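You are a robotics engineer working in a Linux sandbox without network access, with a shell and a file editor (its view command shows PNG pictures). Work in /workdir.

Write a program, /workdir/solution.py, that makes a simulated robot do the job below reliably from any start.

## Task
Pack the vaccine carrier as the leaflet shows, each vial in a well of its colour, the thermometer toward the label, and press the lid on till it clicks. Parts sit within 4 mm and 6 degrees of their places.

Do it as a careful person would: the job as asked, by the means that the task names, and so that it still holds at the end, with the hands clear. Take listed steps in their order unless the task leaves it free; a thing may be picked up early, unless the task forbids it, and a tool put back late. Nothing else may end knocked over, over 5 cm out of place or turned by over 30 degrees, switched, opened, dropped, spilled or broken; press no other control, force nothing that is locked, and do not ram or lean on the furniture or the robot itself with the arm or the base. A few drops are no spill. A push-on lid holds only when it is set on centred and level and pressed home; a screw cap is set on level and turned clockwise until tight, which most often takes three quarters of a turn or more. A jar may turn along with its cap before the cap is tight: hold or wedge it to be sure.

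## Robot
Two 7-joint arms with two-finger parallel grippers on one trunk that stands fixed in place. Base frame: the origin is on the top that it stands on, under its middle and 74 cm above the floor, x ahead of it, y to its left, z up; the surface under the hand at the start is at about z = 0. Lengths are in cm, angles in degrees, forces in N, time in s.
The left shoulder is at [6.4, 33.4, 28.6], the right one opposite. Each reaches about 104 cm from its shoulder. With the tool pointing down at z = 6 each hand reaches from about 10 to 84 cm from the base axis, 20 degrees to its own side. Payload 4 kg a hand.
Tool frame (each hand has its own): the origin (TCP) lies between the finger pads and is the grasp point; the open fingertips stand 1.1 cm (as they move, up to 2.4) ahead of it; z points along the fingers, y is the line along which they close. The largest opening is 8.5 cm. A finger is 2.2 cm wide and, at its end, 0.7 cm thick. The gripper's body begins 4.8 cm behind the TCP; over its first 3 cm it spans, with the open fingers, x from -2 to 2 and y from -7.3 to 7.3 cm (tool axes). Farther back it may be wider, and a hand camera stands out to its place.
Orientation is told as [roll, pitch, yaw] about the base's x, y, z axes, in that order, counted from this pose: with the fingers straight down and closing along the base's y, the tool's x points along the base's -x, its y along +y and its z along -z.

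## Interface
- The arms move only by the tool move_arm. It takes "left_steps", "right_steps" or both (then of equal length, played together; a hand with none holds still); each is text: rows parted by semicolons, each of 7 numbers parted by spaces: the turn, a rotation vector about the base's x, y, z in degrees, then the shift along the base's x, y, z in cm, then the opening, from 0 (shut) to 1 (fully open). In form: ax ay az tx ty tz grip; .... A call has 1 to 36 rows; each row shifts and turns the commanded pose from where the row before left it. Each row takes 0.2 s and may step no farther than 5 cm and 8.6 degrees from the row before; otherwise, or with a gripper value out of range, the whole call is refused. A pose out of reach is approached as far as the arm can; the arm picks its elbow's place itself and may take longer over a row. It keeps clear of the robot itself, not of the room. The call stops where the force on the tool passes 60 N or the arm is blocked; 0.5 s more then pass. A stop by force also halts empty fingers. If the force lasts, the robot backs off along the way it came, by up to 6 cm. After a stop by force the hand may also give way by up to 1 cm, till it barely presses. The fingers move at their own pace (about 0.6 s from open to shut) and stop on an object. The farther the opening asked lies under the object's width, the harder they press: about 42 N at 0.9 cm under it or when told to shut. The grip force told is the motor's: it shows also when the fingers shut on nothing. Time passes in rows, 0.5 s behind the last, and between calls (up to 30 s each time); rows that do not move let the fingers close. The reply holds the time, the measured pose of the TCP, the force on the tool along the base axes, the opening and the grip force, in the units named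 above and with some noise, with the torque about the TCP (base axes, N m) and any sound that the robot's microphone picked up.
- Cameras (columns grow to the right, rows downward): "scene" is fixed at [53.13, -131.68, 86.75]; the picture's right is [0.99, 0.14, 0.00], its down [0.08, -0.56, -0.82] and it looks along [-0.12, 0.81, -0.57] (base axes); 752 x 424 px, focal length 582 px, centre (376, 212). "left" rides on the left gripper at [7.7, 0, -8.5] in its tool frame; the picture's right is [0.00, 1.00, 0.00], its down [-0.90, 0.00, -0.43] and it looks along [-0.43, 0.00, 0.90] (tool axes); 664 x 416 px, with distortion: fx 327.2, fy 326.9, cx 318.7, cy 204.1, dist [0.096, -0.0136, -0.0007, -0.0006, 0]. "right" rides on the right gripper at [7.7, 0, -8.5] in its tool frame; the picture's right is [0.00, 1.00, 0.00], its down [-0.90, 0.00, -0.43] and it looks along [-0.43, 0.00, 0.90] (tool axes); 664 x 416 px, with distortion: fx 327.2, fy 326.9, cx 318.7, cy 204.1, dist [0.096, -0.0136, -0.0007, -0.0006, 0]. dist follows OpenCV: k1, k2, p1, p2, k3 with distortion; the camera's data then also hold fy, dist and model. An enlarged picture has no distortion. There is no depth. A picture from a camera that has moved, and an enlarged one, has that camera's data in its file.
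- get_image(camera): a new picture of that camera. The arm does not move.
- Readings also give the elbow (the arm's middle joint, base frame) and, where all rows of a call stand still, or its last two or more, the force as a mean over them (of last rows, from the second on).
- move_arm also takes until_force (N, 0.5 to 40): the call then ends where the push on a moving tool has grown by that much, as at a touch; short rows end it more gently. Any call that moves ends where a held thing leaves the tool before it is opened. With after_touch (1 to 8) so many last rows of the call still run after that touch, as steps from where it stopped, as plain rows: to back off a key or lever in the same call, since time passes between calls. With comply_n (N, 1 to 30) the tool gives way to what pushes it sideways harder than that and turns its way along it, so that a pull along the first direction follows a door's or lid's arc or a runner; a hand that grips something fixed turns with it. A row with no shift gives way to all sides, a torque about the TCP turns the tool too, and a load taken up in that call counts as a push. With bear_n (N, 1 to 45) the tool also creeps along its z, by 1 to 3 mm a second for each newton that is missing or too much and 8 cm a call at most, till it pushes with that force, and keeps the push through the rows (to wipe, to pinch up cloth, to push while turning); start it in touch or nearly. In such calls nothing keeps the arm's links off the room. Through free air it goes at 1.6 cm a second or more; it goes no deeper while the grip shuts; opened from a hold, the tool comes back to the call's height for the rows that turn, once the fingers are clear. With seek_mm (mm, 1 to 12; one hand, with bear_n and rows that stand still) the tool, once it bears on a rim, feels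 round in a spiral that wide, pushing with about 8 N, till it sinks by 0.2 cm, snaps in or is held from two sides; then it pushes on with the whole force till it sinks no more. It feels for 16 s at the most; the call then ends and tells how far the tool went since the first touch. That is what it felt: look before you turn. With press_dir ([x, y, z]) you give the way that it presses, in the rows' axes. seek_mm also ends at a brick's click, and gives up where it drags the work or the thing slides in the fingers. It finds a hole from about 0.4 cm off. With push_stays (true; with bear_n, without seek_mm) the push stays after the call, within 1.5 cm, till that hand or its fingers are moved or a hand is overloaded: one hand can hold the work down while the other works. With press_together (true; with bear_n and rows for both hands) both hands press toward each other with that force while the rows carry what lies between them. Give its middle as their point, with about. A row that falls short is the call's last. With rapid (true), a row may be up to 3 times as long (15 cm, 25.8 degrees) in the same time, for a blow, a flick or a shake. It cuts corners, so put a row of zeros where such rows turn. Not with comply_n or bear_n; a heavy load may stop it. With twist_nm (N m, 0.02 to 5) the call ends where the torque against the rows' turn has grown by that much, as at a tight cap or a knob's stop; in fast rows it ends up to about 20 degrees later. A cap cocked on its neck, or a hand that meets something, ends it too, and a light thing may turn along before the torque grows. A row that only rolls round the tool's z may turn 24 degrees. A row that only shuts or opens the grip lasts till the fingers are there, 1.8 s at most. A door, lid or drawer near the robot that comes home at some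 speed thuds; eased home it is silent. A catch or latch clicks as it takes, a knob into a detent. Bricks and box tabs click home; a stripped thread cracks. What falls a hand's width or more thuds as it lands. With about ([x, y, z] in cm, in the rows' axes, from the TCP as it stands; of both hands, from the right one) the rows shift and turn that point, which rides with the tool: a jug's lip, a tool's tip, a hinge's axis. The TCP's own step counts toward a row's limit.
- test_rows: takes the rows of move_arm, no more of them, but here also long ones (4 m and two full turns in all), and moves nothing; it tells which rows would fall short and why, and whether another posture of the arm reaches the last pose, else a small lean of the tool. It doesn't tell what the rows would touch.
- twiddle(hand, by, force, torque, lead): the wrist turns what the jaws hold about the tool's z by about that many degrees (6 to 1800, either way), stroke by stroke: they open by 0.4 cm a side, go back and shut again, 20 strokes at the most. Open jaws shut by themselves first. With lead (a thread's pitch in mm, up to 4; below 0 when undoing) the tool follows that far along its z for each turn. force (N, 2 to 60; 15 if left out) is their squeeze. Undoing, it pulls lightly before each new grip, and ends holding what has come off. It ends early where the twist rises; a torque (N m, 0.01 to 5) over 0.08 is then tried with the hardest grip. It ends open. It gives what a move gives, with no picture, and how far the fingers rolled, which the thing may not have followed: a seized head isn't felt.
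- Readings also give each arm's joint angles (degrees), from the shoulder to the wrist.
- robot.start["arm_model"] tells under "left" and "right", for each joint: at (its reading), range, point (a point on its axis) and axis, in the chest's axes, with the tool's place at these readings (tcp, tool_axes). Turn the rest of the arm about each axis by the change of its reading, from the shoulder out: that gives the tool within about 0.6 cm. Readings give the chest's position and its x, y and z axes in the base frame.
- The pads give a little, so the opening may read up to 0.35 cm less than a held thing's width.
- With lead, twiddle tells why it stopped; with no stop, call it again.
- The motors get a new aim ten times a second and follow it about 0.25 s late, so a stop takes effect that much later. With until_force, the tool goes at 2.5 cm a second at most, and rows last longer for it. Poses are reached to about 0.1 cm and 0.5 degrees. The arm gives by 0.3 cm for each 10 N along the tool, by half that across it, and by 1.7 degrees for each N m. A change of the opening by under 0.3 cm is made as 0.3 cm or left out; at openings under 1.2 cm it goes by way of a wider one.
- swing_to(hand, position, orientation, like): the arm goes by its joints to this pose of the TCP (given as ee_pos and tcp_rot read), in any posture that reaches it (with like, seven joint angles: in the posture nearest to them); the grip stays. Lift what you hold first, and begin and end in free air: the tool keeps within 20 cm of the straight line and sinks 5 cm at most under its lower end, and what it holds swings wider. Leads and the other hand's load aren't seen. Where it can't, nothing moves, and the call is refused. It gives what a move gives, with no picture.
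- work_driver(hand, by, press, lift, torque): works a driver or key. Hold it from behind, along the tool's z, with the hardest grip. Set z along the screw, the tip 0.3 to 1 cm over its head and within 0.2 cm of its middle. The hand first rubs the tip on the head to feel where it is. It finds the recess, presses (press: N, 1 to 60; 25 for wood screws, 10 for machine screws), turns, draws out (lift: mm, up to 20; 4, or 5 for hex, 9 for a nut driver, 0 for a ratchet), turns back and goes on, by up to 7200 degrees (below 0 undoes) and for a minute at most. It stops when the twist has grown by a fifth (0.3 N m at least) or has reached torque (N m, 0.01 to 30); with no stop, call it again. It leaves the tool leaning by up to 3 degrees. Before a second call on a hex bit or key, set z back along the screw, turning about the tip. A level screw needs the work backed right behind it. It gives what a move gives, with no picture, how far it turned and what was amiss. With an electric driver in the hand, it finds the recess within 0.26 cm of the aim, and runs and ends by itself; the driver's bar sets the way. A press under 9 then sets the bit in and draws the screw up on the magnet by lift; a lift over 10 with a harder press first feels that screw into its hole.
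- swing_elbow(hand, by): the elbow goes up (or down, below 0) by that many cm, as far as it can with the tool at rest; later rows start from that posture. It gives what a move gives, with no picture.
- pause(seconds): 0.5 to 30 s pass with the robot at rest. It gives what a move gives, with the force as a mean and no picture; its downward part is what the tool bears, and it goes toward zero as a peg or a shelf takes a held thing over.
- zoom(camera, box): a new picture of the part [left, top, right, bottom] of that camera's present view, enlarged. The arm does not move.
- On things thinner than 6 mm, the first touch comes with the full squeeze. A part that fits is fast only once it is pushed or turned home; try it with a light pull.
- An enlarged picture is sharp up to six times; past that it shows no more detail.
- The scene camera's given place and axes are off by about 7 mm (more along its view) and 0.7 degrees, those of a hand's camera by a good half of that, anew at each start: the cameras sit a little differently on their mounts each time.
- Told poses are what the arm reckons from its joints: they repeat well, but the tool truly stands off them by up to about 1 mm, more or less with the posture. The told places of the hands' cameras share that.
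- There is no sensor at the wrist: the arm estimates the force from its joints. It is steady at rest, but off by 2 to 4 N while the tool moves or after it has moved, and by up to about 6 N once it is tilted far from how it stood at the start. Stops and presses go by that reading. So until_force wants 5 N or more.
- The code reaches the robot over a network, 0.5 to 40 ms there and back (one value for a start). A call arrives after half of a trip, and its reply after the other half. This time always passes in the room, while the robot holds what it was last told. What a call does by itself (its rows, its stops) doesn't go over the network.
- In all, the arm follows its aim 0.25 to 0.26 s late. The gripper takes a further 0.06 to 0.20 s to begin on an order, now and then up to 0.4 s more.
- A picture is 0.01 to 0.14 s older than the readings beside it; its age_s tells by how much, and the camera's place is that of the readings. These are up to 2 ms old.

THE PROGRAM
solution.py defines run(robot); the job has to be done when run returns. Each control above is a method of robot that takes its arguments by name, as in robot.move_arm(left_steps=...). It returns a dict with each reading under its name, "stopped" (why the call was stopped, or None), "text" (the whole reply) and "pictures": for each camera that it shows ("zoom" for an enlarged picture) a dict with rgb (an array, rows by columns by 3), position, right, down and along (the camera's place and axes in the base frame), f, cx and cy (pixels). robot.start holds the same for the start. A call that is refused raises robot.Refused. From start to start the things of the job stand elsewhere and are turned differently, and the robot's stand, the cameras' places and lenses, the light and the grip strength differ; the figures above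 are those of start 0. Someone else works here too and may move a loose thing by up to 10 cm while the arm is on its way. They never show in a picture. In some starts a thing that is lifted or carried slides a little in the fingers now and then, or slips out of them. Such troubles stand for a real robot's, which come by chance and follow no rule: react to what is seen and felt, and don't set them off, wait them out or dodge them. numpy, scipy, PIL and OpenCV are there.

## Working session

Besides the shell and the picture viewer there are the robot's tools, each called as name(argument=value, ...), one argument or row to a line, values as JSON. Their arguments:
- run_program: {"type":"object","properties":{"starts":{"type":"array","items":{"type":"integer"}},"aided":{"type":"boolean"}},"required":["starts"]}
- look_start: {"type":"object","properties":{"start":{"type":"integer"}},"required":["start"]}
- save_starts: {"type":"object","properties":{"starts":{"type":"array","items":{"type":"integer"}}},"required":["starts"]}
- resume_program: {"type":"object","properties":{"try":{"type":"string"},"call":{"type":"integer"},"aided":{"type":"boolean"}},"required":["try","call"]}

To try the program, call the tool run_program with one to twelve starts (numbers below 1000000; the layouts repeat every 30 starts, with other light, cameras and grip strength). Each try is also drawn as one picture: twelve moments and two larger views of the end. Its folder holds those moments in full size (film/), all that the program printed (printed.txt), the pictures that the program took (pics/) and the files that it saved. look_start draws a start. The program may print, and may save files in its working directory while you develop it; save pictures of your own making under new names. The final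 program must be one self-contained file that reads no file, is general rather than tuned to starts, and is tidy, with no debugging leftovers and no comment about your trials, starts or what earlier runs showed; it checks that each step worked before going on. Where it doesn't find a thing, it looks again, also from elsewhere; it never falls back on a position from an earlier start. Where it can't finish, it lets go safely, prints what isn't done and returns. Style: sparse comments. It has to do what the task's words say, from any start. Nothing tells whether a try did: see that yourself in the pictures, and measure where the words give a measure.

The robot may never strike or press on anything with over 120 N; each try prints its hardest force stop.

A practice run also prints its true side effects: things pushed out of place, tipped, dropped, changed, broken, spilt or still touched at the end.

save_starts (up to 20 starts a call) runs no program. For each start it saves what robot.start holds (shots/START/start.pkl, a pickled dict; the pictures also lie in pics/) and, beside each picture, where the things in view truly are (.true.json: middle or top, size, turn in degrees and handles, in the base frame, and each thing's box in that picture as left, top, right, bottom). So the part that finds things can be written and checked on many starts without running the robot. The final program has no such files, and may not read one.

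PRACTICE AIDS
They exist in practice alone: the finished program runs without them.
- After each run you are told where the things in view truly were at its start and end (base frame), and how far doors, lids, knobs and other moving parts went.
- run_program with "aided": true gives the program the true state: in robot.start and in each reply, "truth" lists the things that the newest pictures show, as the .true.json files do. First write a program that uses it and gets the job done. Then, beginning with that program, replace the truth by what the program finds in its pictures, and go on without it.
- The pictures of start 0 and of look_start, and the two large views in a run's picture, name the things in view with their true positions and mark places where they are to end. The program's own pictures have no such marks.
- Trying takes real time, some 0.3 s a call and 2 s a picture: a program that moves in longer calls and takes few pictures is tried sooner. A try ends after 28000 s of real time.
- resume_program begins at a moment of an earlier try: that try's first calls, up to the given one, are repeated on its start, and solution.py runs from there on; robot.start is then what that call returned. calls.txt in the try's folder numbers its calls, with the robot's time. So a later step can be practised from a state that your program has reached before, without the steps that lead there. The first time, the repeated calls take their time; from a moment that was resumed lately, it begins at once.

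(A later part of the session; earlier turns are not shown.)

```bash
cd /workdir/dev; cat f_job.py
```

```text
# ---------------------------------------------------------------- the job

REST_BEARING = {'left': -55, 'right': -10}
SWEEPS = {'right': ((25, 10), (-15, 12), (-15, 34), (10, 42), (35, 36), (65, 26), (65, 5)),
          'left': ((-55, 10), (-75, 25), (-45, 30), (-30, 5))}
NUDGES = ((0, 0), (0, 0), (0.12, 0), (-0.12, 0), (0, 0.12), (0, -0.12))
PATIENCE = 12


class Job:
    def __init__(self, robot):
        self.right, self.left = self.arms = Arm(robot, 'right'), Arm(robot, 'left')
        self.arm, self.table = self.right, Table(self.arms)
        self.open_seats = [list(step) for step in STEPS]
        self.held, self.in_hand, self.held_width = None, None, 0.0
        self.setbacks = self.puts = 0

    # ------------------------------------------------------------ getting about

    def must(self, stopped=None):
        """Raises a setback if the held thing is gone or the move was stopped."""
        arm, thing = self.arm, self.held
        if thing and (arm.dropped or arm.width < self.held_width - 0.5 or arm.squeeze < 1):
            log('   dropped at', arm.pose[:3, 3], arm.width, arm.squeeze)  #D
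            self.held, thing.pose = None, shift(*arm.pose[:2, 3])
            self.table.loose.append(thing)
            raise Setback(f'the {thing.kind.name} slipped out of the fingers')
        if stopped:
            raise Setback(f'the {arm.side} arm was stopped: {stopped}')

    def fly(self, T):
        arm = self.arm
        points = hand_points(arm.opening)
        if self.held:
            points = np.vstack([points, carry(self.in_hand, self.held.kind.skin)])
        path = way(self.table, arm, arm.pose, T, points)
        return arm.follow(path) if path else 'there is no free way'

    def travel(self, T):
        stopped = self.fly(T)
        if stopped == 'fell short':
            self.unwind()
            stopped = self.fly(T)
        self.must(stopped)

    def unwind(self):
        """Near the shoulder the elbow drifts aside, which costs reach; this brings it up again, out in the open."""
        home = self.arm.polar(REST_BEARING[self.arm.side], 38, 36)
        stopped = self.fly(home)
        self.must(None if stopped == 'fell short' else stopped)
        self.must(self.arm.swing(home))

    def withdraw(self):
        """Leaves for cruising height by the way that the hand came."""
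        pose = self.arm.pose
        if pose[2, 3] < CRUISE - 0.5:
            up = backed(pose, min(6, CRUISE - pose[2, 3]))
            stopped = self.arm.follow(straight(pose, up, 2.0) + straight(up, entry(pose), 3.0))
            self.must(stopped if self.arm.pose[2, 3] < CRUISE - 4 else None)

    def park(self):
        """Folds the working arm up out of the other one's way."""
        self.withdraw()
        self.unwind()
        self.must(self.arm.swing(self.arm.polar(REST_BEARING[self.arm.side], 18, 63, 180, 80)))

    def get_ready(self):
        for self.arm in self.arms:
            arm = self.arm
            home = arm.polar(REST_BEARING[arm.side], 34, 42, 100 if arm.sign * arm.joints[6] < 0 else 260)
            arm.line(at_height(arm.pose, 42))
            arm.line(shift(*(home[:3, 3] - arm.pose[:3, 3])) @ arm.pose)
            self.must(arm.swing(home))
        self.park()
        self.arm = self.right

    def use(self, arm):
        if arm is not self.arm:
            self.park()
            self.arm = arm
            self.must(arm.swing(arm.polar(REST_BEARING[arm.side], 38, 36)))
        if self.table.packed and not arm.calibrated:
            self.study_carrier([])
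        if arm.joints[1] < 0 or abs(arm.joints[2]) > 25:
            self.unwind()

    # ------------------------------------------------------------ looking

    def views_from(self, poses):
        self.arm.opening = FULL_OPENING
        views = []
        for T in poses:
            self.travel(T)
            views.append(self.arm.look())
        return views

    def views_of(self, point, distance, bearings, lean, leeway=45):
        poses = [vantage(self.table, self.arm, point, distance, bearing, lean, leeway) for bearing in bearings]
        return self.views_from(sorted((T for T in poses if T is not None), key=lambda T: self.arm.posture(T)[4]))

    def sweep(self, arm, turned=0):
        self.use(arm)
        return self.views_from([arm.polar(bearing + turned, 28, 40, 180, outward - abs(turned) / 2) for bearing, outward in SWEEPS[arm.side]])

    def study_carrier(self, views):
        """Looks at the carrier from all sides, which also calibrates the hand's camera."""
        table, arm = self.table, self.arm
        pose = table.holder(carrier).pose
        top, away = carry(pose, [0, 0, 9]), heading(pose[:3, 3] - arm.shoulder)
        views = views + self.views_of(top, 44, heading(pose[:3, 0]) + np.arange(0, 360, 90), -10)
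        views += self.views_of(top, 27, (away + 90, away - 90), 10)
        shapes = [s.moved(inv(pose)) for thing in table.packed for s in thing.solids]
        best = calibrate(arm, shapes, pose, views, table.solids(*table.packed))
        log('calibrated', arm.side, best.pose[:3, 3], best.support, arm.mount[:3, 3], rotvec(arm.mount))  #D
        if best.support < 0.4:
            raise Setback('the carrier is not where it seemed to be')
        arm.calibrated = True
        table.move_carrier(best.pose)
        return views

    def find_carrier(self, views):
        table = self.table
        places = likely_places(CARRIER, views, *WORKSPACE, range(0, 90, 6), 3)
        if not places:
            raise Setback('the carrier is not to be seen')
        best = max((fit(CARRIER, T, views, STANDING, reaches=(2.0, *REACHES)) for T in places), key=lambda f: f.agreed.sum())
        table.packed = [Thing(carrier, best.pose)]
        try:
            views = self.study_carrier(views)
            sides = [table.holder(carrier).pose @ turn(z=a) for a in range(0, 360, 90)]
            reds = [max(painted('red', side @ LABEL, (6, 2), views, table.solids(), facing=0.12), default=0) for side in sides]
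            log('label', np.array(reds))  #D
            if max(reds) < 0.06:
                raise Setback("the carrier's label is not to be seen")
        except Setback:
            table.packed = []
            raise
        table.move_carrier(sides[np.argmax(reds)])
        return views

    def look_inside(self, seats, unbooked=()):
        """Books the seats that are well filled; returns the view from above and the things that sit askew."""
        table, pose = self.table, self.table.holder(carrier).pose
        views = self.views_of(carry(pose, [0, 0, 9]), 27, [yaw_of(self.arm.pose) + 180], 25, 180)
        if not views:
            raise Setback('the carrier cannot be looked into')
        if seats[0].kind is foam:
            # A pad that has tipped off its ribs shows only from the side.
            views += self.views_of(carry(pose, [0, 0, 11]), 32, heading(pose[:3, 0]) + np.arange(45, 360, 90), -8)
        table.track_carrier(views, unbooked)
        return views, table.audit(seats, views, 1 + 0.1 * max(0, self.puts - 1))

    def survey(self, seats):
        """Finds the carrier and everything that is still to be packed, with more and closer looks where needed."""
        table, askew = self.table, []
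        views = self.sweep(self.right, (0, 0, 10, -10)[self.setbacks % 4])
        if not table.packed:
            views = self.find_carrier(views)
        else:
            if table.track_carrier(views) < 0.35:
                table.refind_carrier(views)
            inside, askew = self.look_inside(seats)
            views += inside
        before, visited, sweeps = table.loose, [], [(self.right, -15), (self.left, 0)]
        while True:
            missing = table.take_stock(views, askew)
            gone = [t for t in before if t.kind in missing and all(spread(t.pose, other.pose) > 1.5 for other in table.loose)]
            spots = [t.middle for t in table.loose if not t.upright] + [t.middle for t in gone]
            spots = [spot for spot in spots if all(spread(spot, seen) > 6 for seen in visited)]
            for spot in spots:
                if all(spread(spot, seen) > 6 for seen in visited):
                    visited.append(spot)
                    views += self.views_of(spot[:3, 3], 34, np.arange(0, 360, 90) + 30 * self.setbacks, -5)
            if not spots and missing and sweeps:
                views += self.sweep(*sweeps.pop(0))
            elif not spots:
                break
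        log('stock', [(t.kind.name[:4], *t.middle[:3, 3].round(1).tolist(), int(tilt_of(t.pose))) for t in table.loose], len(table.leaflet), len(table.racks))  #D

    def sight(self, thing):
        """Checks that the thing and its neighbours still stand where they stood, and refines its pose."""
        table, view = self.table, self.arm.look()
        best = thing.fit([view], table.solids(thing), reaches=REACHES[1:])
        gap, angle = apart(best.pose, thing.pose)
        log('   sight', gap, angle, best.support, best.seen, err(thing.kind, best.pose))  #D
        if best.support < 0.4 or gap > 1.2 or angle > 10:
            raise Setback(f'the {thing.kind.name} is not where it was')
        thing.pose = best.pose
        for other in table.loose:
            if other is not thing and spread(other.pose, thing.pose) < 25 and not self.setbacks:
                best = other.fit([view], table.solids(other), reaches=REACHES[1:])
                log('   neighbour', other.kind.name, best.support, best.seen) if best.support < .3 and best.seen[0] > 12 else 0  #D
                if best.seen[0] > 20 and best.support < 0.1:
                    raise Setback(f'the {other.kind.name} is not where it was')

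    # ------------------------------------------------------------ taking

    def feasible(self, plan):
        arm, table, thing = self.arm, self.table, plan.thing
        arm.opening = plan.opening
        points, pick = hand_points(arm.opening), thing.pose @ plan.grasp
        legs = [way(table, arm, arm.pose, entry(pick), points), [pick]]
        if plan.seat:
            put = shift(z=plan.grip.short) @ table.place_of(plan.seat) @ plan.in_seat @ plan.grasp
            points = np.vstack([points, carry(inv(plan.grasp), thing.kind.skin)])
            legs += [[entry(pick)], way(table, arm, entry(pick), entry(put), points), [put]]
        return all(legs) and arm.reaches([T for leg in legs for T in leg[::-4][::-1]])

    def choose(self, things, seats):
        """The best plan that an arm can carry out, or None. What lies in the carrier goes first."""
        table = self.table
        inside = [t for t in things if spread(t.middle, table.holder(carrier).pose) < 11]
        ways = inside and plans(table, self.arms, inside, seats) or plans(table, self.arms, things, seats)
        for arm in dict.fromkeys(plan.arm for plan in ways):
            self.use(arm)
            for plan in [plan for plan in ways if plan.arm is arm][:40]:
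                if self.feasible(plan):
                    log('== plan', plan.thing.kind.name, plan.thing.pose[:3, 3], arm.side, plan.merit, ways.index(plan), 'lean', plan.grip.lean, plan.grip.aside, 'tilt', tilt_of(plan.thing.pose), '' if plan.seat else 'STAGE')  #D
                    return plan
        return None

    def pick(self, plan):
        arm, table, thing, kind = self.arm, self.table, plan.thing, plan.thing.kind
        arm.opening = plan.opening
        self.travel(entry(thing.pose @ plan.grasp))
        self.sight(thing)
        arm.failed_grasps.append(thing.pose @ plan.grasp)
        rise = carry(thing.pose, kind.skin)[:, 2].max() - (thing.pose @ plan.grasp)[2, 3] + 4.5
        self.must(arm.line(backed(thing.pose @ plan.grasp, rise), until_force=10))
        self.sight(thing)
        grasp = thing.pose @ plan.grasp
        self.must(arm.settle(backed(grasp, rise)) or arm.line(grasp, step=0.5, until_force=8) or arm.settle(grasp, gap=0.08))
        self.must(arm.set_fingers(kind.shut_to))
        log('   grip', arm.width, arm.squeeze)  #D
        if not -0.65 < arm.width - kind.span(plan.grip) < 0.45 or arm.squeeze < 2:
            raise Setback(f'the fingers did not close on the {kind.name}')
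        if thing.upright:
            thing.pose = self.gripped_pose(thing, plan)
        arm.failed_grasps.pop()
        table.loose.remove(thing)
        if thing.on_table and kind is not ice_pack:
            table.vacated.append(level(thing.pose))
        self.held, self.in_hand, self.held_width = thing, inv(arm.pose) @ thing.pose, arm.width
        self.withdraw()

    def gripped_shapes(self, kind, in_hand):
        """Foam narrows along the line on which the fingers close."""
        if kind is not foam:
            return kind.shapes
        loss = np.abs(in_hand[1, :3]) * max(0, 1 - (self.arm.width + 0.02) / kind.width)
        return [replace(s, pose=shift(*-loss * s.pose[:3, 3]) @ s.pose, half=s.half * (1 - loss @ np.abs(s.pose[:3, :3]))) for s in kind.shapes]

    def gripped_pose(self, thing, plan):
        arm, kind = self.arm, thing.kind
        # Held by its handle, the lid shows no edge that tells its place along the handle.
        doubt = {lid: (0, 0.5, 0, 0, 0, 5), foam: (0.2, 0.03, 0, 0, 0, 1)}.get(kind, (0.5, 0.5, 0, 0, 0, 5 * (kind.period > 15)))
        best = fit(self.gripped_shapes(kind, inv(plan.grasp)), thing.pose, [arm.look()], doubt, self.table.solids(thing),
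                   shift(*thing.pose[:3, 3]) @ turn(z=yaw_of(arm.pose)), REACHES[1:])
        log('   gripped', (inv(thing.pose @ plan.grasp) @ best.pose @ plan.grasp)[:3, 3], best.support, best.seen, err(kind, best.pose))  #D
        return best.pose if best.support > 0.3 else thing.pose

    # ------------------------------------------------------------ putting

    def align(self, plan, loosely):
        """Measures the held thing and its seat in one picture, and returns the tool's pose that unites them."""
        arm, table, thing, kind = self.arm, self.table, self.held, self.held.kind
        view, shapes = arm.look(), self.gripped_shapes(kind, self.in_hand)
        pads = arm.pose @ shift(z=tip_depth(arm.width) - 0.8)
        frame = shift(*pads[:3, 3]) @ turn(z=yaw_of(pads))
        spin = 10 if kind is insert else 0.3 * (kind.period > 15)
        doubt = (0.4, 0.2, 1.0, 0.5, 4, spin) if loosely else (0.08, 0.08, 1.0, 0.2, 0.7, spin)
        free = {lid: (0, 1, 1, 1, 1, 1), foam: (0.6, 0.3, 1, 0.2, 0.6, 1)}.get(kind, np.ones(6))
        best = fit(shapes, arm.pose @ self.in_hand, [view], np.multiply(free, doubt), table.solids(), frame, REACHES[1:])
        if best.support < 0.55:
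            wider = fit(shapes, arm.pose @ self.in_hand, [view], np.multiply(free, (0.6, 0.3, 1.5, 2, 10, 2 * spin)), table.solids(), frame)
            best = wider if wider.support > best.support + 0.1 else best
        d = inv(frame) @ best.pose @ inv(arm.pose @ self.in_hand) @ frame; log('   in hand', d[:3, 3], rotvec(d), best.support, best.seen, 'w', arm.width, err(kind, best.pose))  #D
        if best.support > 0.3:
            self.in_hand = inv(arm.pose) @ best.pose
        elif kind is not foam:
            raise Setback(f'the {kind.name} has shifted in the fingers')
        in_hand = placed(shapes, arm.pose @ self.in_hand)
        if kind is not lid and table.track_carrier([view], in_hand) < 0.2:
            raise Setback('the carrier is not where it was')
        if plan.seat.holder is insert:
            holder = table.holder(insert)
            wells = holder.fit([view], table.solids(holder) + in_hand, (0.1, 0.1, 0, 0, 0, 1), reaches=REACHES[3:])
            log('   wells', (inv(holder.pose) @ wells.pose)[:2, 3], rotvec(inv(holder.pose) @ wells.pose)[2], wells.support, wells.seen)  #D
            holder.pose = wells.pose
        return table.place_of(plan.seat) @ plan.in_seat @ inv(self.in_hand)

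    def lower(self, goal, beyond, enough):
        """Feels its way down to `beyond` below the goal and tells whether it came within `enough` of it."""
        arm = self.arm
        for force in (6, 9):
            start = at_height(goal, arm.pose[2, 3])
            near = at_height(goal, min(start[2, 3], goal[2, 3] + 2.6))
            arm.follow(straight(start, near, 0.4) + straight(near, shift(z=-beyond) @ goal, 0.18), until_force=force)
            log('   lower', force, arm.pose[2, 3] - goal[2, 3], (arm.pose[:2, 3] - goal[:2, 3]), arm.force, 'w', arm.width)  #D
            self.must()
            if arm.pose[2, 3] - goal[2, 3] < enough:
                return True
        return False

    def put(self, plan):
        arm, table, thing, seat = self.arm, self.table, self.held, plan.seat
        goal = table.place_of(seat) @ plan.in_seat @ inv(self.in_hand)
        self.travel(entry(goal))
        lift = shift(z=(14.2 if thing.kind is lid else 12.8) - table.place_of(seat)[2, 3])
        arm.heard = ''
        for attempt, nudge in enumerate(NUDGES):
            self.must(arm.line(lift @ goal, step=2.0) or arm.settle(lift @ goal, gap=0.1))
            goal = shift(*(table.place_of(seat)[:3, :2] @ nudge)) @ self.align(plan, attempt > 0 or not thing.upright)
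            self.must(arm.settle(lift @ goal, gap=0.025, angle=0.15))
            beyond = -0.2 if thing.kind is foam else 0.8
            if plan.grip.short:
                beyond = min(beyond, goal[2, 3] - (table.place_of(seat) @ plan.grasp)[2, 3] - plan.grip.short)
            if self.lower(goal, max(beyond, -1.15), 1.35 if plan.grip.short else 0.7):
                return
        raise Setback(f'the {thing.kind.name} does not go into its place')

    def press_lid(self):
        arm = self.arm
        for force in (32, 40):
            arm.line(shift(z=-2.2) @ arm.pose, step=0.1, until_force=force)
            log('   press', force, arm.pose[:3, 3], arm.force, 'snap' in arm.heard)  #D
            if 'heard: snap' in arm.heard:
                return
        raise Setback('the lid did not click')

    def let_go(self):
        kind, self.held = self.held.kind, None
        self.arm.set_fingers(max(self.arm.width + 0.2, kind.width) + (1.4 if kind in (foam, lid) else 0.6))
        self.must(self.arm.line(self.arm.pose @ shift(z=-3), step=1.0))
        self.withdraw()

    def set_aside(self):
        thing = self.held
        self.withdraw()
        pose = resting_place(self.table, self.arm, thing, self.in_hand)
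        goal = pose @ inv(self.in_hand)
        log('   aside', pose[:3, 3], tilt_of(pose))  #D
        self.travel(entry(goal))
        self.must(self.arm.line(shift(z=6) @ goal, step=2.0))
        self.lower(goal, 1.5, 1.5)
        thing.pose, thing.telling = pose, None
        self.table.loose.append(thing)
        self.let_go()

    def pack(self, plan, seats):
        self.pick(plan)
        self.put(plan)
        if plan.thing.kind is lid:
            self.press_lid()
            seats.clear()
            self.let_go()
            return
        self.let_go()
        self.puts += 1
        self.look_inside(seats, placed(plan.thing.kind.shapes, self.table.place_of(plan.seat)))
        if plan.seat in seats:
            raise Setback(f'the {plan.thing.kind.name} does not sit in its place')

    # ------------------------------------------------------------ a toppled ice pack

    def tip_up(self, thing, arm, facing):
        coming, tipping, leaving = raising(facing)
        self.use(arm)
        arm.opening = FULL_OPENING
        self.travel(entry(lying(thing) @ coming[0]))
        self.sight(thing)
        coming, tipping, leaving = ([lying(thing) @ T for T in poses] for poses in (coming, tipping, leaving))
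        self.must(arm.line(shift(z=4) @ coming[0], step=2.0) or arm.line(coming[0], step=0.5, until_force=8))
        self.must(arm.follow(coming) or arm.settle(coming[-1]))
        self.must(arm.play(tipping, arm.pose) or arm.play(leaving, tipping[-1]) or arm.line(entry(coming[0])))

    def drag(self, thing, arm, hold, line, arc):
        self.use(arm)
        arm.opening = DRAG_OPENING
        self.travel(entry(line[0] @ hold))
        self.sight(thing)
        self.must(arm.line(shift(z=3) @ line[0] @ hold, step=2.0))
        if not arm.line(shift(z=-1.5) @ line[0] @ hold, step=0.25, until_force=7):
            raise Setback('the fingers did not meet the toppled ice pack')
        stops = [at_height(place @ hold, arm.pose[2, 3]) for place in (line[0], line[-1], *arc[1:])]
        path = [T for A, B in zip(stops, stops[1:]) for T in straight(A, B, 0.7, 4)]
        for first in range(0, len(path), 30):
            self.must(arm.play(path[first:first + 30], ([stops[0]] + path)[first], bear_n=10, press_dir=[0, 0, -1]))
        log('   dragged', arm.pose[:3, 3], stops[-1][:3, 3], arm.force)  #D
        arm.line(shift(z=4) @ arm.pose, step=1.0)

    def right_pack(self, thing):
        """One stroke toward standing the pack up again."""
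        table = self.table
        table.fence_in([thing])
        obstacles, flat = table.solids(thing) + table.racks + table.wall, thing.middle[2, 3] < 1.9
        hold = flat and raiser(self.arms, lying(thing), obstacles, 0)
        log('== right pack', thing.middle[:3, 3], tilt_of(thing.pose), 'UP' if hold else 'DRAG')  #D
        if hold:
            self.tip_up(thing, *hold)
        else:
            self.drag(thing, *drag_for(table, self.arms, thing, obstacles, flat))
        thing.pose = shift(*self.arm.pose[:2, 3])

    # ------------------------------------------------------------ the whole

    def free_the_hand(self):
        if self.held:
            self.set_aside()
        elif self.arm.opening < self.arm.width - 0.05 or self.arm.opening < 1.6:
            self.arm.set_fingers(self.arm.width + FINGER_ROOM)
        self.withdraw()

    def advance(self, seats):
        things = [t for t in self.table.loose if t.kind in {seat.kind for seat in seats}]
        plan = self.choose(things, seats)
        toppled = [t for t in things if t.kind is ice_pack and abs(t.pose[2, 1]) > 0.6]
        if plan and plan.seat:
            self.pack(plan, seats)
        elif plan:
            plan.thing.regripped = True
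            self.pick(plan)
            self.set_aside()
        elif toppled:
            # Without a setback, the last survey dates from when the rack was still hidden by packs.
            if self.setbacks:
                self.right_pack(toppled[self.setbacks % len(toppled)])
            raise Setback('an ice pack lay on its side')
        else:
            raise Setback(f'the {things[0].kind.name} cannot be reached' if things else f'no {seats[0].kind.name} is to be seen')

    def work(self):
        self.get_ready()
        informed = False
        informed = bool(self.table.loose)  #D
        for seats in self.open_seats:
            informed &= all(t.upright for t in self.table.loose if t.kind in {seat.kind for seat in seats})
            while seats:
                wanting = len(seats)
                try:
                    if informed:
                        self.advance(seats)
                    else:
                        self.free_the_hand()
                        self.survey(seats)
                        informed = True
                except (Setback, self.arm.robot.Refused) as setback:
                    print(f'Setback: {setback}.')
                    log('SETBACK', setback); self.arm.look()  #D
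                    self.setbacks, informed = self.setbacks + 1, False
                    if self.setbacks > PATIENCE:
                        raise
                if len(seats) < wanting:
                    self.setbacks = self.puts = 0
        self.arm.line(shift(z=8) @ self.arm.pose)


def run(robot):
    job = Job(robot)
    try:
        job.work()
        print('The carrier is packed and its lid has clicked shut.')
    except (Setback, robot.Refused):
        print('Giving up. Not packed:', ', '.join(seat.kind.name for seats in job.open_seats for seat in seats))
        with suppress(Setback, robot.Refused):
            job.free_the_hand()
```

```bash
cd /workdir/dev; cat e_plan.py
```

```text
# ---------------------------------------------------------------- planning

CRUISE = 24.0
FINGER_ROOM = 1.6
SNUG = -0.25                # the hand's model is a little larger than the hand


@dataclass(eq=False)
class Plan:
    merit: float
    arm: Arm
    thing: Thing
    grip: Grip
    grasp: np.ndarray
    opening: float
    seat: Seat = None
    in_seat: np.ndarray = None


def backed(T, distance):
    """The pose moved as nearly upward as the plane between the fingers allows."""
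    return shift(*distance * unit([0, 0, 1] - T[2, 1] * T[:3, 1])) @ T


def entry(T):
    """Where the hand begins its way down to this pose: straight above it, unless it leans far."""
    return at_height(T @ shift(z=-15 * (tilt_of(T @ DOWN) > 28)), CRUISE)


def ease(table, arms, T, opening, obstacles, least):
    """For each arm that can come down to this pose, how comfortably it does so."""
    hand = carry(T, hand_points(opening))
    slack = {arm: min(arm.slack(T), arm.slack(entry(T))) for arm in arms}
    if max(slack.values()) < 2 or hand[:, 2].min() < 0.1:
        return {}
    room = 2.5
    for pose in (T, backed(T, 3), backed(T, 6), *straight(backed(T, 6), entry(T), 9)):
        room = clearance(carry(pose, hand_points(opening)), obstacles, room)
        if room < least:
            return {}
    merit = -2.0 / (room - least + 0.3) + 0.3 * clearance(hand, table.leaflet, 5.0) - 0.25 * table.overreach(hand)
    return {arm: merit + 0.08 * min(s, 18) for arm, s in slack.items() if s >= 2}


def pickings(table, arms, thing, T, span):
    """Arm, opening and merit for taking the thing at this pose; the fingers open less in a tight spot."""
    obstacles = table.solids(thing) + table.racks * (not thing.upright)
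    for room, least, cost in ((FINGER_ROOM, 0.0, 0), (0.8, SNUG, 6)):
        eases = ease(table, arms, T, span + room, obstacles, least)
        if eases:
            failures = {arm: sum(np.less(apart(T, failed), (2, 20)).all() for failed in arm.failed_grasps) for arm in eases}
            return [(arm, span + room, merit - cost - 3.0 * failures[arm] + 3.0 * (arm.side == 'right')) for arm, merit in eases.items()]
    return []


def plans(table, arms, things, seats):
    """The ways to bring one of the things to one of the seats, best first. A plan without a seat
    only stands a thing up or takes it out of a tight spot, so that it can be gripped anew."""
    ways = []
    for kind in dict.fromkeys(thing.kind for thing in things):
        for rank, grip in enumerate(kind.grips):
            grasps, puts = {facing: kind.grasp(grip, facing) for facing in range(0, 360, kind.facing)}, []
            for seat, (facing, G) in itertools.product([s for s in seats if s.kind is kind and not grip.width], grasps.items()):
                eases = ease(table, arms, shift(z=grip.short) @ table.place_of(seat) @ G, kind.width, table.solids(*things), SNUG)
                puts += [(seat, facing, arm, 0.5 * (merit - grip.short) - kind.choosy * rank) for arm, merit in eases.items()]
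            for thing, (facing, G) in itertools.product([t for t in things if t.kind is kind], grasps.items()):
                if abs((thing.pose @ G)[2, 1]) > (0.8 if kind is ice_pack else 0.35 if kind.period > 15 else 0.14):
                    continue
                for arm, opening, merit in pickings(table, arms, thing, thing.pose @ G, kind.span(grip)):
                    ways += [Plan(merit + more, arm, thing, grip, G, opening, seat, turn(z=final - facing))
                             for seat, final, by, more in puts if by is arm and (final - facing) % kind.period == 0]
                    if not thing.regripped:
                        ways.append(Plan(merit - 5.0 - 0.1 * rank, arm, thing, grip, G, opening))
    return sorted(ways, key=lambda plan: -plan.merit)


def resting_place(table, arm, thing, in_hand, shunned=()):
    """The roomiest pose on the table, away from the shunned things, at which the held thing can be set down."""
    solids = table.solids() + table.racks + table.wall

    def roominess(pose):
        skin = carry(pose, thing.kind.skin)
        room = clearance(skin, solids, 10.0)
        away = sum(min(spread(pose, other.middle), 35) for other in shunned)
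        return 0.4 * room + 0.3 * away - 0.1 * tilt_of(pose) if room > 1 and not table.overreach(skin, 8.0) else -np.inf

    def comfort(pose):
        eases = ease(table, [arm], pose @ inv(in_hand), round(arm.width + 1, 1), solids, 0.0)
        return eases.get(arm, -np.inf) + roominess(pose)

    grid = (table.holder(carrier).pose @ shift(x, y) for x, y in itertools.product(range(-48, 49, 3), repeat=2))
    spots = [spot for spot in grid if not table.overreach(spot[None, :3, 3], 0.0) and clearance(spot[None, :3, 3], solids) > 2]
    spots = sorted(spots, key=lambda spot: -roominess(spot))[:40:2]
    return max([thing.pose, *(spot @ turn(z=a) for spot in spots for a in range(0, 360, 30))], key=comfort)


def way(table, arm, A, B, points):
    """The path from A to B that best keeps the points, given in the tool's frame, clear; None if none does."""
    obstacles = table.solids()

    def strain(path):
        room = min(clearance(carry(T, points), obstacles, 2.5) for T in path)
        return (np.inf if room < least else 2.5 - room + 0.4 * max(0, 2 - min(arm.slack(T) for T in path))
                + 0.3 * max(table.overreach(carry(T, points)) for T in path))

    def options():
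        direct = arm.route(A, B)
        yield direct
        yield from (arm.route(A, B, turning) for turning in ((0.5, 1), (0, 0.5)))
        middle, aside = direct[len(direct) // 2], unit(np.cross(B[:3, 3] - A[:3, 3], [0, 0, 1]))
        for up, out in ((0, 12), (0, -12), (14, 0), (14, 12), (14, -12)):
            via = shift(*(out * aside + [0, 0, up])) @ middle
            yield arm.route(A, via) + arm.route(via, B)
        for hub in (carry(thing.pose, [0, 0, 30]) for thing in table.packed[:1]):
            first, second = (shift(*(hub - T[:3, 3])) @ T for T in (A, B))
            yield arm.route(A, first) + arm.route(first, second) + arm.route(second, B)

    least = min(0.5, *(clearance(carry(T, points), obstacles) - 0.3 for T in (A, B)))
    unavoidable, tried = strain([A, B]), []
    for path in options():
        tried.append((strain(path) + 0.1 * len(tried), path))
        if tried[-1][0] < unavoidable + 0.1 * len(tried) + 0.1:
            break
    cost, path = min(tried, key=lambda option: option[0])
    log('   way', len(tried), unavoidable, [round(float(t[0]), 1) for t in tried]) if cost > 1.2 else 0  #D
    return path if cost < unavoidable + 4 else None


def vantage(table, arm, point, distance, bearing, lean, leeway):
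    """A pose from which the hand's camera looks at the point, from near this bearing, or None."""
    for offset in sorted(range(-leeway, leeway + 1, 15), key=abs):
        T = shift(*point) @ tool(bearing + 180 + offset, lean) @ shift(*-carry(arm.lens, [0, 0, distance]))
        hand = carry(T, hand_points(FULL_OPENING))
        if arm.slack(T) > 4 and clearance(hand, table.solids()) > 3 and (clearance(hand, table.wall) > 0 or not table.overreach(hand)):
            return T
    return None


# ---------------------------------------------------------------- a toppled ice pack
# It is too wide for the fingers, so it is dragged to a free place and tipped up onto its foot.

FOOTPRINT = block(9.5, 10.5, 0.5, 2.3, corner=0.5).skin()
DRAG_OPENING = 6.4


def lying(thing):
    """The level frame on the table under the pack, with x pointing from its cap to its foot."""
    return shift(*thing.middle[:2, 3]) @ turn(z=heading(-thing.pose[:3, 2]))


@lru_cache
def raising(facing):
    """The poses, in that frame, that come up to the pack, tip it up and leave it. One open finger
    hooks the cap end while the other presses the foot end down, and the pack rolls on its round edge."""
    def hand(angle, lag, depth, lead):
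        radius, span = 0.53, FULL_OPENING * turn(y=lag)[:3, 0]
        hook = [radius - 1.0 - span[0], 0, 2.8 + span[2] - radius]
        axis = shift(5.0 - radius + radius * np.radians(angle) + lead, 0, radius - depth) @ turn(y=angle)
        return (shift(*carry(axis, hook)) @ turn(y=min(angle - lag, 58)) @ shift(FULL_OPENING / 2)
                @ tool(facing) @ shift(z=-tip_depth(FULL_OPENING)))

    rows, *columns = np.transpose([(0, 0, 3, 0, 0), (2, 0, 3, 0.9, 0.27), (5, 0, 12.2, 0.9, 0.27), (7, 7, 12.2, 0.9, 0.77),
                                   (15, 40, 12.2, 0.9, 0.77), (21, 62, 12.2, 0.35, 0.4), (29, 94, 12.2, 0.3, 0.4)])
    tipping = [hand(*(np.interp(row, rows, column) for column in columns)) for row in range(30)]
    leaving = [shift(x, 0, z) @ tipping[-1] for x, z in ((0, 0.7), (0.4, 1.6), (1.5, 3), (2.5, 6), (3, 10), (3, 14))]
    return [hand(0, 3, -0.2, lead) for lead in (-1.0, -0.7, -0.35, 0)], tipping, leaving


def raiser(arms, place, obstacles, margin):
    """The arm and the facing with which a pack that lies here can be tipped up, or None."""
    for arm, facing in itertools.product(arms, (90, -90)):
        coming, tipping, leaving = raising(facing)
        poses = [place @ T for T in (leaving[-1], *tipping[::-4], coming[0], shift(z=8) @ coming[0], entry(coming[0]))]
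        if (all(arm.slack(T) > 3 + 4 * margin for T in poses)
                and clearance(carry(place @ shift(4), FOOTPRINT), obstacles, 3) > 0.2 + margin
                and all(clearance(carry(T, hand_points(FULL_OPENING)), obstacles, 3) > 0.2 + margin for T in poses)):
            return arm, facing
    return None


def drags(table, here, obstacles):
    """Yields, easiest first, the places to which a pack that lies here can be dragged: each with
    the room around it, and a function that returns the way there."""
    cell, ticks = 0.5, np.arange(-96, 97)
    floor = carry(here, np.stack([*np.meshgrid(cell * ticks, cell * ticks, indexing='ij'), np.ones((193, 193))], -1))
    free = np.min([b.distance(floor) for b in obstacles if not b.hole], axis=0) > 0
    field = cell * (distance_transform_edt(free) - distance_transform_edt(~free) + 0.5 - free)
    outside = (floor[..., :2] @ table.fence[:, :2].T + table.fence[:, 2]).max(-1) > 5
    rims = [np.round(carry(turn(z=15 * k), FOOTPRINT)[:, :2] / cell).astype(int).T + 96 for k in range(24)]
    moves = [(3 * i, 3 * j, 0) for i in (-1, 0, 1) for j in (-1, 0, 1) if i or j] + [(0, 0, 1), (0, 0, -1)]

    @lru_cache(None)
    def room(i, j, k):
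        return -np.inf if max(abs(i), abs(j)) > 78 or outside[i + 96, j + 96] else field[rims[k][0] + i, rims[k][1] + j].min()

    def place(i, j, k):
        return here @ shift(cell * i, cell * j) @ turn(z=15 * k)

    def trace(node):
        return [] if node is None else trace(came_from[node]) + [place(*node)]

    queue, came_from = [(0.0, (0, 0, 0), None)], {}
    while queue:
        cost, node, before = heapq.heappop(queue)
        if node not in came_from:
            came_from[node] = before
            yield place(*node), room(*node), partial(trace, node)
            for i, j, k in moves:
                after = node[0] + i, node[1] + j, (node[2] + k) % 24
                if after not in came_from and room(*after) >= min(0, room(*node)):
                    heapq.heappush(queue, (cost + (np.hypot(i, j) + 2 * abs(k)) * (1 + 4 * np.exp(-room(*after))), after, node))


def dragger(arms, places, height, obstacles):
    """The arm, its pose relative to the pack, and the first stretch of these places that it can drag it through."""
    def fits(arm, T):
        return arm.slack(T) > 3 and clearance(carry(T, hand_points(DRAG_OPENING)), obstacles, 1) > 0.3

    strokes = []
    for lean, arm, facing in itertools.product((0, 15, -15, 28, -28), arms, range(0, 360, 45)):
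        G = shift(z=height + 1.1 * abs(np.sin(np.radians(lean)))) @ tool(facing, lean) @ shift(z=-tip_depth(DRAG_OPENING))
        stretch = list(itertools.takewhile(lambda P: all(fits(arm, T) for T in (P @ G, shift(z=8) @ P @ G, entry(P @ G))), places))
        strokes.append((arm, G, stretch))
        if len(stretch) == len(places):
            break
    return max(strokes, key=lambda stroke: len(stroke[2]))


def drag_for(table, arms, thing, obstacles, flat):
    """A stroke toward where the pack can be tipped up, or, if it rests on something, into the open."""
    here = lying(thing)
    height = thing.middle[2, 3] + 1.4 / max(abs(thing.pose[2, 1]), 0.5)
    beneath = [] if flat else [b for b in obstacles if b.distance(carry(here, FOOTPRINT)).min() < 0]
    for margin in (1.2, 0.3):
        goals = (trace for place, room, trace in drags(table, here, [b for b in obstacles if b not in beneath])
                 if room > margin and (raiser(arms, place, obstacles, margin) if flat else clearance(carry(place, FOOTPRINT), beneath) > margin))
        for trace in itertools.islice(goals, 0, 200, 20):
            arm, hold, places = dragger(arms, trace(), height, obstacles)
            if len(places) > 1:
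                return arm, hold, places
    return None
```

```bash
cd /workdir/dev; cat d_table.py c_things.py
```

```text
# ---------------------------------------------------------------- the table

WORKSPACE = (35.0, -12.0, 0.0), 50.0
SURROUNDINGS = 60.0


def guesses(kind, rest, period, views, solids, around, count):
    shapes = placed([s for s in kind.shapes if s.colour != 'light' or tilt_of(rest) > 0], rest)
    places = likely_places(shapes, views, at_height(around, 0)[:3, 3], SURROUNDINGS, range(0, period, 15 if period <= 15 else 10), 40, solids)
    return [T @ rest for T in places if spread(T, around) < SURROUNDINGS and clearance(carry(T @ rest, kind.skin), solids, 0) > -1.5][:count]


def amiss(kind, fits):
    return [best for best in fits if not Thing(kind, best.pose).on_table]


def standing(kind, views, solids, wanted, around):
    """Fits of things of this kind that stand on the table."""
    fits = [Thing(kind, T).fit(views, solids, (3, 3, 0.4, 0, 0, 20), reaches=(2.0, 1.5, *REACHES))
            for T in guesses(kind, np.eye(4), kind.period, views, solids, around, wanted + 4)]
    fits = [best for best in fits if abs(best.pose[2, 3]) < 1]
    doubtful = [best.pose for best in fits if kind is ice_pack and 0.4 < best.support < 0.8]
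    return fits + amiss(kind, [Thing(kind, T).fit(views, solids, TUMBLED) for T in doubtful])


def nearest(views, pose, count=5):
    return sorted(views, key=lambda view: np.linalg.norm(view.eye - pose[:3, 3]) + 100 * ~view.shows(pose[None, :3, 3])[0])[:count]


def fallen(kind, views, solids, around):
    """Fits of a thing of this kind that has toppled or landed on something."""
    starts = []
    for tip, height in kind.mishaps:
        rest = shift(z=height) @ turn(x=tip) @ inv(kind.middle)
        for T in guesses(kind, rest, 360 if tip else kind.period, views, solids, around, 2 if kind is ice_pack else 4):
            middle = level(T @ kind.middle)
            leans = itertools.product((0, 90, 180, 270), (25, 55)) if kind is ice_pack else ()
            starts += [T, *(middle @ shift(z=lean / 25) @ turn(z=way) @ turn(x=lean) @ inv(middle) @ T for way, lean in leans)]
    rough = [Thing(kind, T).fit(nearest(views, T), solids, TUMBLED, reaches=(2.5, 2.0, 1.5, 1.0, 0.5)) for T in starts]
    rough = sorted(amiss(kind, rough), key=lambda f: -f.weight)[:3]
    return amiss(kind, [right_way_up(kind, best.pose, nearest(views, best.pose, 9), solids) for best in rough])


def right_way_up(kind, pose, views, solids):
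    """The best fit among the poses that share this one's outline."""
    def merit(best):
        others = [*solids, *placed(kind.shapes, best.pose)]
        shares = [(painted(colour, best.pose @ patch, half, views, others), sign) for colour, patch, half, sign in kind.marks]
        return best.weight + 0.4 * sum(sign * (np.median(seen) - 0.5) for seen, sign in shares if seen)

    turns = {ice_pack: (0, 90, 180, 270), thermometer: (0, 180), vaccine: (0, 180), diluent: (0, 180)}.get(kind, (0,))
    pivot = shift(z=3.7) if kind.period <= 15 else kind.middle
    return max((Thing(kind, pose @ pivot @ turn(y=a) @ inv(pivot)).fit(views, solids, TUMBLED) for a in turns), key=merit)


def accepted(kind, fits, solids, wanted):
    """The best of these fits that several views bear out and that stand free of the solids and of each other."""
    found = []
    for best in sorted(fits, key=lambda f: -f.weight * (1 if tilt_of(f.pose) < 0.01 else 0.8)):
        witnesses = ((best.agreed >= 8) & (best.agreed >= best.seen / 2)).sum()
        taken, skin = [*solids, *(s for thing in found for s in thing.solids)], carry(best.pose, kind.skin)
        free = clearance(skin, taken, 0) > -0.6 and skin[:, 2].min() > -1
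        if len(found) < wanted and witnesses >= 2 and best.support > 0.42 and free:
            found.append(Thing(kind, best.pose))
            log('   found', kind.name, found[-1].middle[:3, 3], tilt_of(best.pose), best.support, witnesses)  #D
        elif best.support > 0.35 and free and len(found) < wanted: log('   passed over', kind.name, (best.pose @ kind.middle)[:3, 3], tilt_of(best.pose), best.support, witnesses)  #D
    return found


def find(kind, views, solids, wanted, around):
    """Where things of this kind stand or lie."""
    fits = standing(kind, views, solids, wanted, around)
    found = accepted(kind, [best for best in fits if best.support > 0.65], solids, wanted)
    while len(found) < wanted:
        taken = [*solids, *(s for thing in found for s in thing.solids)]
        more = accepted(kind, fits + fallen(kind, views, taken, around), taken, 1)
        if not more:
            break
        found += more
    return found


def leaflet_in(points):
    """The landmarks on the one steep plane that rises above the things, a block behind them, and one for the wall that it may hide."""
    high = points[(points[:, 2] > 12) & (points[:, 2] < 40)]
    if len(high) < 12:
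        return np.zeros((0, 3)), []
    a, b, c = high[np.random.default_rng(0).integers(len(high), size=(3, 400))]
    normals = unit(np.cross(b - a, c - a))
    near = np.abs(high @ normals.T - (a * normals).sum(1)) < 0.4
    steep = (np.abs(normals[:, 2]) > 0.15) & (np.abs(normals[:, 2]) < 0.8)
    face = high[near[:, (near.sum(0) * steep).argmax()]]
    face = face[(np.linalg.norm(face[:, None] - face, axis=2) < 6).sum(1) > 3]
    if len(face) < 10:
        return np.zeros((0, 3)), []
    normal = np.linalg.svd(face - face.mean(0), full_matrices=False)[2][2]
    normal *= np.sign(normal[2])
    frame = shift(*face.mean(0)) @ turn(z=heading(normal)) @ turn(y=np.degrees(np.arccos(normal[2])))
    up, along, _ = carry(inv(frame), face).T
    head, foot = up.min() - 2.5, frame[2, 3] / -frame[2, 0]
    # The end nearer to the robot is the one that is seen well.
    middle = along.min() + 21.2 if frame[:2, 1] @ frame[:2, 3] > 0 else along.max() - 21.2
    back = level(frame @ shift(head))
    return face, [block(foot - head, 46, -3, 0, (foot + head) / 2, middle).moved(frame), block(40, 240, -40, 60, -22).moved(back)]


class Table:
    """What is known of the things and of what stands around them."""

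    def __init__(self, arms):
        self.fixtures = MAST + [b for arm in arms for b in arm.base]
        self.landmarks = np.array([arm.shoulder for arm in arms])
        self.packed, self.loose, self.vacated = [], [], []
        self.leaflet, self.wall, self.racks, self.fence = [], [], [], None

    def solids(self, *without):
        return self.fixtures + self.leaflet + [s for t in self.packed + self.loose if t not in without for s in t.solids]

    def holder(self, kind):
        return next(t for t in self.packed if t.kind is kind)

    def place_of(self, seat):
        return self.holder(seat.holder).pose @ seat.pose

    def move_carrier(self, pose):
        change = pose @ inv(self.holder(carrier).pose)
        for thing in self.packed:
            thing.pose = change @ thing.pose

    def track_carrier(self, views, in_hand=()):
        """Follows small shifts of the carrier and returns how well the views bear its pose out."""
        pose = self.holder(carrier).pose
        shapes = [s.moved(inv(pose)) for thing in self.packed for s in thing.solids]
        best = fit(shapes, pose, views, (1, 1, 0, 0, 0, 5), self.solids(*self.packed) + list(in_hand), reaches=REACHES[1:])
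        log('   carrier', (inv(pose) @ best.pose)[:2, 3], rotvec(inv(pose) @ best.pose)[2], best.support, best.agreed)  #D
        if best.support > 0.35:
            self.move_carrier(best.pose)
        return best.support

    def refind_carrier(self, views):
        """Follows a carrier that has been moved; one that cannot be seen is taken to be covered."""
        old = self.holder(carrier).pose
        for T in likely_places(CARRIER, views, *WORKSPACE, range(0, 90, 6), 3):
            best = fit(CARRIER, T, views, STANDING, reaches=(2.0, *REACHES))
            if best.support > 0.4:
                self.move_carrier(min((best.pose @ turn(z=a) for a in range(0, 360, 90)), key=lambda P: apart(P, old)[1]))
                return

    def audit(self, seats, views, leniency):
        """Books the seats that are well filled, and returns the things that sit askew in theirs."""
        askew = []
        for seat in [seat for seat in seats if seat.kind is not lid]:
            kind, place = seat.kind, self.place_of(seat)
            # Between the packs the foam's edges are lost in shade, but its tab is not.
            thing = Thing(kind, place, TAB if kind is foam else None)
            if seat.holder is insert:
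                top = painted(kind.shapes[0].colour, place @ shift(z=kind.height), (0.4, 0.3), views, self.solids())
                present = min(top, default=0) > 0.7
                log('   audit', kind.name, top and np.array(top), 'TRUE', err(kind, place)) if max(top, default=1) > .1 else 0  #D
            else:
                best = thing.fit(views, self.solids(), (1, 1, 1, 0, 0, 0) if kind is foam else (1, 1, 0, 0, 0, 10))
                present, thing.pose = best.support > 0.42, best.pose
                log('   audit', kind.name, (inv(place) @ best.pose)[:3, 3], rotvec(inv(place) @ best.pose), best.support, best.agreed, 'TRUE', err(kind, place)) if best.support > .2 else 0  #D
            gap, angle = apart(thing.pose, place)
            if present and gap < leniency * (0.32 if kind in (insert, foam) else 0.6) and angle < leniency * 4.0:
                self.packed.append(thing)
                seats.remove(seat)
            elif present:
                askew.append(thing)
        return askew

    def take_stock(self, views, known):
        """Finds the loose things anew and returns the kinds of which some were not found."""
        around = self.holder(carrier).pose
        if not self.leaflet:
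            face, blocks = leaflet_in(landmarks(views))
            self.leaflet, self.wall, self.landmarks = blocks[:1], blocks[1:], np.vstack([self.landmarks, face])
        self.loose, missing = list(known), []
        for kind in (lid, ice_pack, insert, foam, thermometer, vaccine, diluent):
            wanted = kind.count - sum(t.kind is kind for t in self.packed + known)
            solids = [replace(s, half=np.subtract(s.half, (0, 3.5, 0))) if s in self.leaflet else s for s in self.solids()]
            found = find(kind, views, solids, wanted, around) if wanted else []
            self.loose += found
            if len(found) < wanted:
                missing.append(kind)
        self.fence_in(t for t in self.loose + self.packed if t.upright)
        self.find_rack(views)
        return missing

    def fence_in(self, things):
        self.landmarks = np.vstack([self.landmarks, *(t.middle[:3, 3] for t in things)])
        self.fence = ConvexHull(self.landmarks[:, :2]).equations

    def find_rack(self, views):
        """Where things hide a part of the rack, its place is in doubt by whole slots."""
        raised = [t for t in self.loose if t.kind is ice_pack and t.middle[2, 3] > 2]
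        others = self.solids(*raised)
        racks = [RACK[0].moved(T) for T in likely_places(RACK, views, self.holder(carrier).pose[:3, 3], SURROUNDINGS, range(0, 180, 4), 12)]
        racks = [rack for rack in racks if clearance(rack.skin(), others, 0) > -1][:3]
        hidden = any(clearance(t.middle[None, :3, 3], racks) < 4 for t in raised)
        self.racks = racks if hidden else racks[:1]

    def overreach(self, points, margin=7.0):
        """How far these points stand out of the area that is known to be table, free of walls."""
        if self.fence is None:
            return 0.0
        return max(0.0, (points[:, :2] @ self.fence[:, :2].T + self.fence[:, 2]).max() - margin)


# ---------------------------------------------------------------- the things

def four(*blocks):
    return [b.moved(turn(z=90 * k)) for k in range(4) for b in blocks]


def vial(colour):
    return [cylinder(1.07, 4.6, 5.0, colour=colour), cylinder(1.22, 2.22, 3.1, colour=colour),
            cylinder(1.18, 0, 3.6), cylinder(1.0, 3.6, 4.6)]


CARRIER = [block(18.6, 18.6, 8.7, 9.7, colour='blue', hole=True), block(17, 17, 0, 2.0),
           *four(block(20.4, 2.1, 0, 8.7, y=9.4), block(18.6, 1.0, 8.7, 9.7, y=8.8), block(3, 3, 2, 9.7, 6.85, 6.85))]
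LABEL = shift(0, -10.6, 4.5) @ turn(x=90)
PACK = [block(10.5, 2.82, 0, 9.53, corner=0.53, edge=0.53, colour='ice'), cylinder(0.84, 9.58, 9.6, colour='ice', hole=True)]
INSERT = [*(cylinder(1.52, 0.35, 2.15, x, y, colour='red' if x < 0 else 'green') for x in (-2.7, 2.7) for y in (-2.7, 2.7)),
          block(1.85, 3.35, 2.1, 2.2, y=-3.1, colour='light'), block(1.8, 3.3, 0.4, 2.1, y=-3.1),
          block(10, 10, 0, 0.35, corner=2.2), cylinder(0.45, 0.4, 5.8), cylinder(0.7, 5.8, 7.2)]
THERMOMETER = [block(2.72, 1.21, 0, 6.8, corner=0.18, edge=0.18, colour='yellow'),
               *(block(2.3, 0.01, 0.72, 6.6, y=y, colour='light') for y in (-0.61, 0.61))]
TAB = [block(1.8, 1.8, 3.38, 3.4, colour='raised')]
FOAM = [block(10.2, 10.2, 1.58, 1.6, corner=0.1, colour='dark'), block(10.0, 10.0, 0, 1.5), block(1.7, 1.7, 1.6, 3.3),
        *four(Block(shift(0, -5.09, 0.78) @ turn(x=90), (5.0, 0.76, 0.01), colour='dark'))]
LID = [block(10.93, 1.58, 7.8, 9.2, corner=0.4, edge=0.4, colour='blue'),
       *(block(1.4, 1.6, 6.2, 8.2, x, corner=0.3, colour='blue') for x in (-4.72, 4.72)),
       block(21.08, 21.08, 5.4, 6.2, corner=1.55, edge=0.4, colour='light'), block(20.8, 20.8, 0, 5.4, corner=1.5)]

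RACK = [block(24.6, 9.2, 0, 2.4), *(block(0.3, 8.2, 2.5, 2.6, slot + side, colour='light') for slot in (-9, -3, 3, 9) for side in (-1.75, 1.75))]


@dataclass
class Grip:
    height: float
    lean: float = 0.0
    aside: float = 0.0      # from the thing's middle, along its length
    short: float = 0.0      # how far above the seat the ice packs stop a hand with this grip
    width: float = None     # given for a grip across the thing's length, not its thickness


@dataclass(eq=False)
class Kind:
    name: str
    shapes: list
    count: int = 1
    period: int = 180       # the turn after which it looks the same
    width: float = 0.0      # across the part that is gripped
    facing: int = 180       # the step between the ways that the hand can face it
    grips: list = ()        # best first
    mishaps: list = ()      # how it may have landed: turn about its x and height of its middle
    marks: list = ()        # patches that have (1) or lack (-1) a paint when it is the right way up
    shut_to: float = 0.0
    choosy: float = 0.2     # the merit lost with each grip further down the list

    def __post_init__(self):
        self.skin = np.vstack([[s.pose[:3, 3], *s.skin()] for s in self.shapes if not s.hole])
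        self.height = self.skin[:, 2].max()
        self.middle = shift(z=self.height / 2)

    def span(self, grip):
        return grip.width or self.width

    def grasp(self, grip, facing):
        return (turn(z=facing + 90 * bool(grip.width)) @ shift(grip.aside, 0, grip.height)
                @ tool(0, grip.lean) @ shift(z=0.8 - tip_depth(self.span(grip))))


def leaning(height, leans=(0, 12, -12, 22, -22, 33, -33), aside=0.0):
    """Grips whose lowest fingertip corner stays at one height."""
    return [Grip(height + 1.1 * np.sin(np.radians(abs(a))) + 0.8 * np.cos(np.radians(a)) - 0.8, a, aside) for a in leans]


PACK_GRIPS = leaning(8.75) + leaning(8.75, (0, 12, 22, 33, 45), 3.0) + leaning(8.75, (0, -12, -22, -33, -45), -3.0)
VIAL_GRIPS = [Grip(3.7, 27), Grip(4.2, 19, short=0.85), Grip(4.2, -19, short=0.85), Grip(4.4, 10, short=1.0),
              Grip(4.4, -10, short=1.0), Grip(4.6, short=1.15), Grip(4.4, -30), Grip(4.4, -38), Grip(4.4, -45),
              Grip(2.6, 60, 0.35), Grip(2.6, 48, 0.35)]
THERMOMETER_GRIPS = leaning(6.1) + [Grip(4.2, lean, 0.86, width=2.7) for lean in (60, 48)]
PACK_MARKS = [('ice', shift(z=4.77) @ turn(y=a) @ shift(z=5.25 if a % 180 else 4.8), (0.4, 0.4), 1 if a else -1) for a in (0, 90, 180, 270)]
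SCALE_MARKS = [('yellow', shift(z=z) @ turn(x=a) @ shift(z=0.62), (0.8, 0.05), sign) for z, sign in ((0.45, 1), (6.35, -1)) for a in (90, -90)]
carrier = Kind('carrier', CARRIER, period=90)
ice_pack = Kind('ice pack', PACK, 4, 180, 2.8, 180, PACK_GRIPS, [(90, 1.4), (90, 4.2), (0, 7.5)], PACK_MARKS)
insert = Kind('vial insert', INSERT, 1, 360, 1.4, 15, leaning(6.4), [(0, 6.2), (0, 14.0)])
vaccine = Kind('vaccine vial', vial('red'), 2, 15, 2.3, 15, VIAL_GRIPS, [(90, 1.2)])
diluent = Kind('diluent vial', vial('green'), 2, 15, 2.3, 15, VIAL_GRIPS, [(90, 1.2)])
thermometer = Kind('thermometer', THERMOMETER, 1, 180, 1.2, 180, THERMOMETER_GRIPS, [(90, 0.6)], SCALE_MARKS)
foam = Kind('foam pad', FOAM, 1, 90, 1.8, 90, leaning(2.6, (15, 24, 33, 0, -12, -22, -33)), [(0, 12.5), (0, 3.2)], shut_to=1.2, choosy=0.6)
lid = Kind('lid', LID, 1, 180, 1.6, 180, [Grip(7.3)], [(0, 15.0), (0, 6.5)])


@dataclass(eq=False)
class Seat:
    kind: Kind
    holder: Kind
    pose: np.ndarray


# The leaflet's steps. The carrier's label and the insert's pocket both face their own -y.
STEPS = [[Seat(ice_pack, carrier, turn(z=90 * k) @ shift(0, 6.85, 2.0)) for k in range(4)],
         [Seat(insert, carrier, shift(z=2.0))],
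         [Seat(kind, insert, shift(x, y, 0.4)) for kind, x in ((vaccine, -2.7), (diluent, 2.7)) for y in (-2.7, 2.7)],
         [Seat(thermometer, insert, shift(0, -3.1, 0.4) @ turn(z=90))],
         [Seat(foam, carrier, shift(z=9.7))],
         [Seat(lid, carrier, shift(z=8.7))]]


@dataclass(eq=False)
class Thing:
    kind: Kind
    pose: np.ndarray
    telling: list = None    # the shapes to go by, if not all of them
    regripped: bool = False

    @property
    def solids(self):
        return placed(self.kind.shapes, self.pose)

    @property
    def middle(self):
        return self.pose @ self.kind.middle

    @property
    def upright(self):
        return tilt_of(self.pose) < 4

    @property
    def on_table(self):
        return self.upright and abs(self.pose[2, 3]) < 1

    def fit(self, views, solids, doubt=STANDING, **options):
        if self.kind.period <= 15 and self.upright:
            doubt = (*doubt[:5], 0)
        return fit(self.telling or self.kind.shapes, self.pose, views, doubt, solids, level(self.middle), **options)
```

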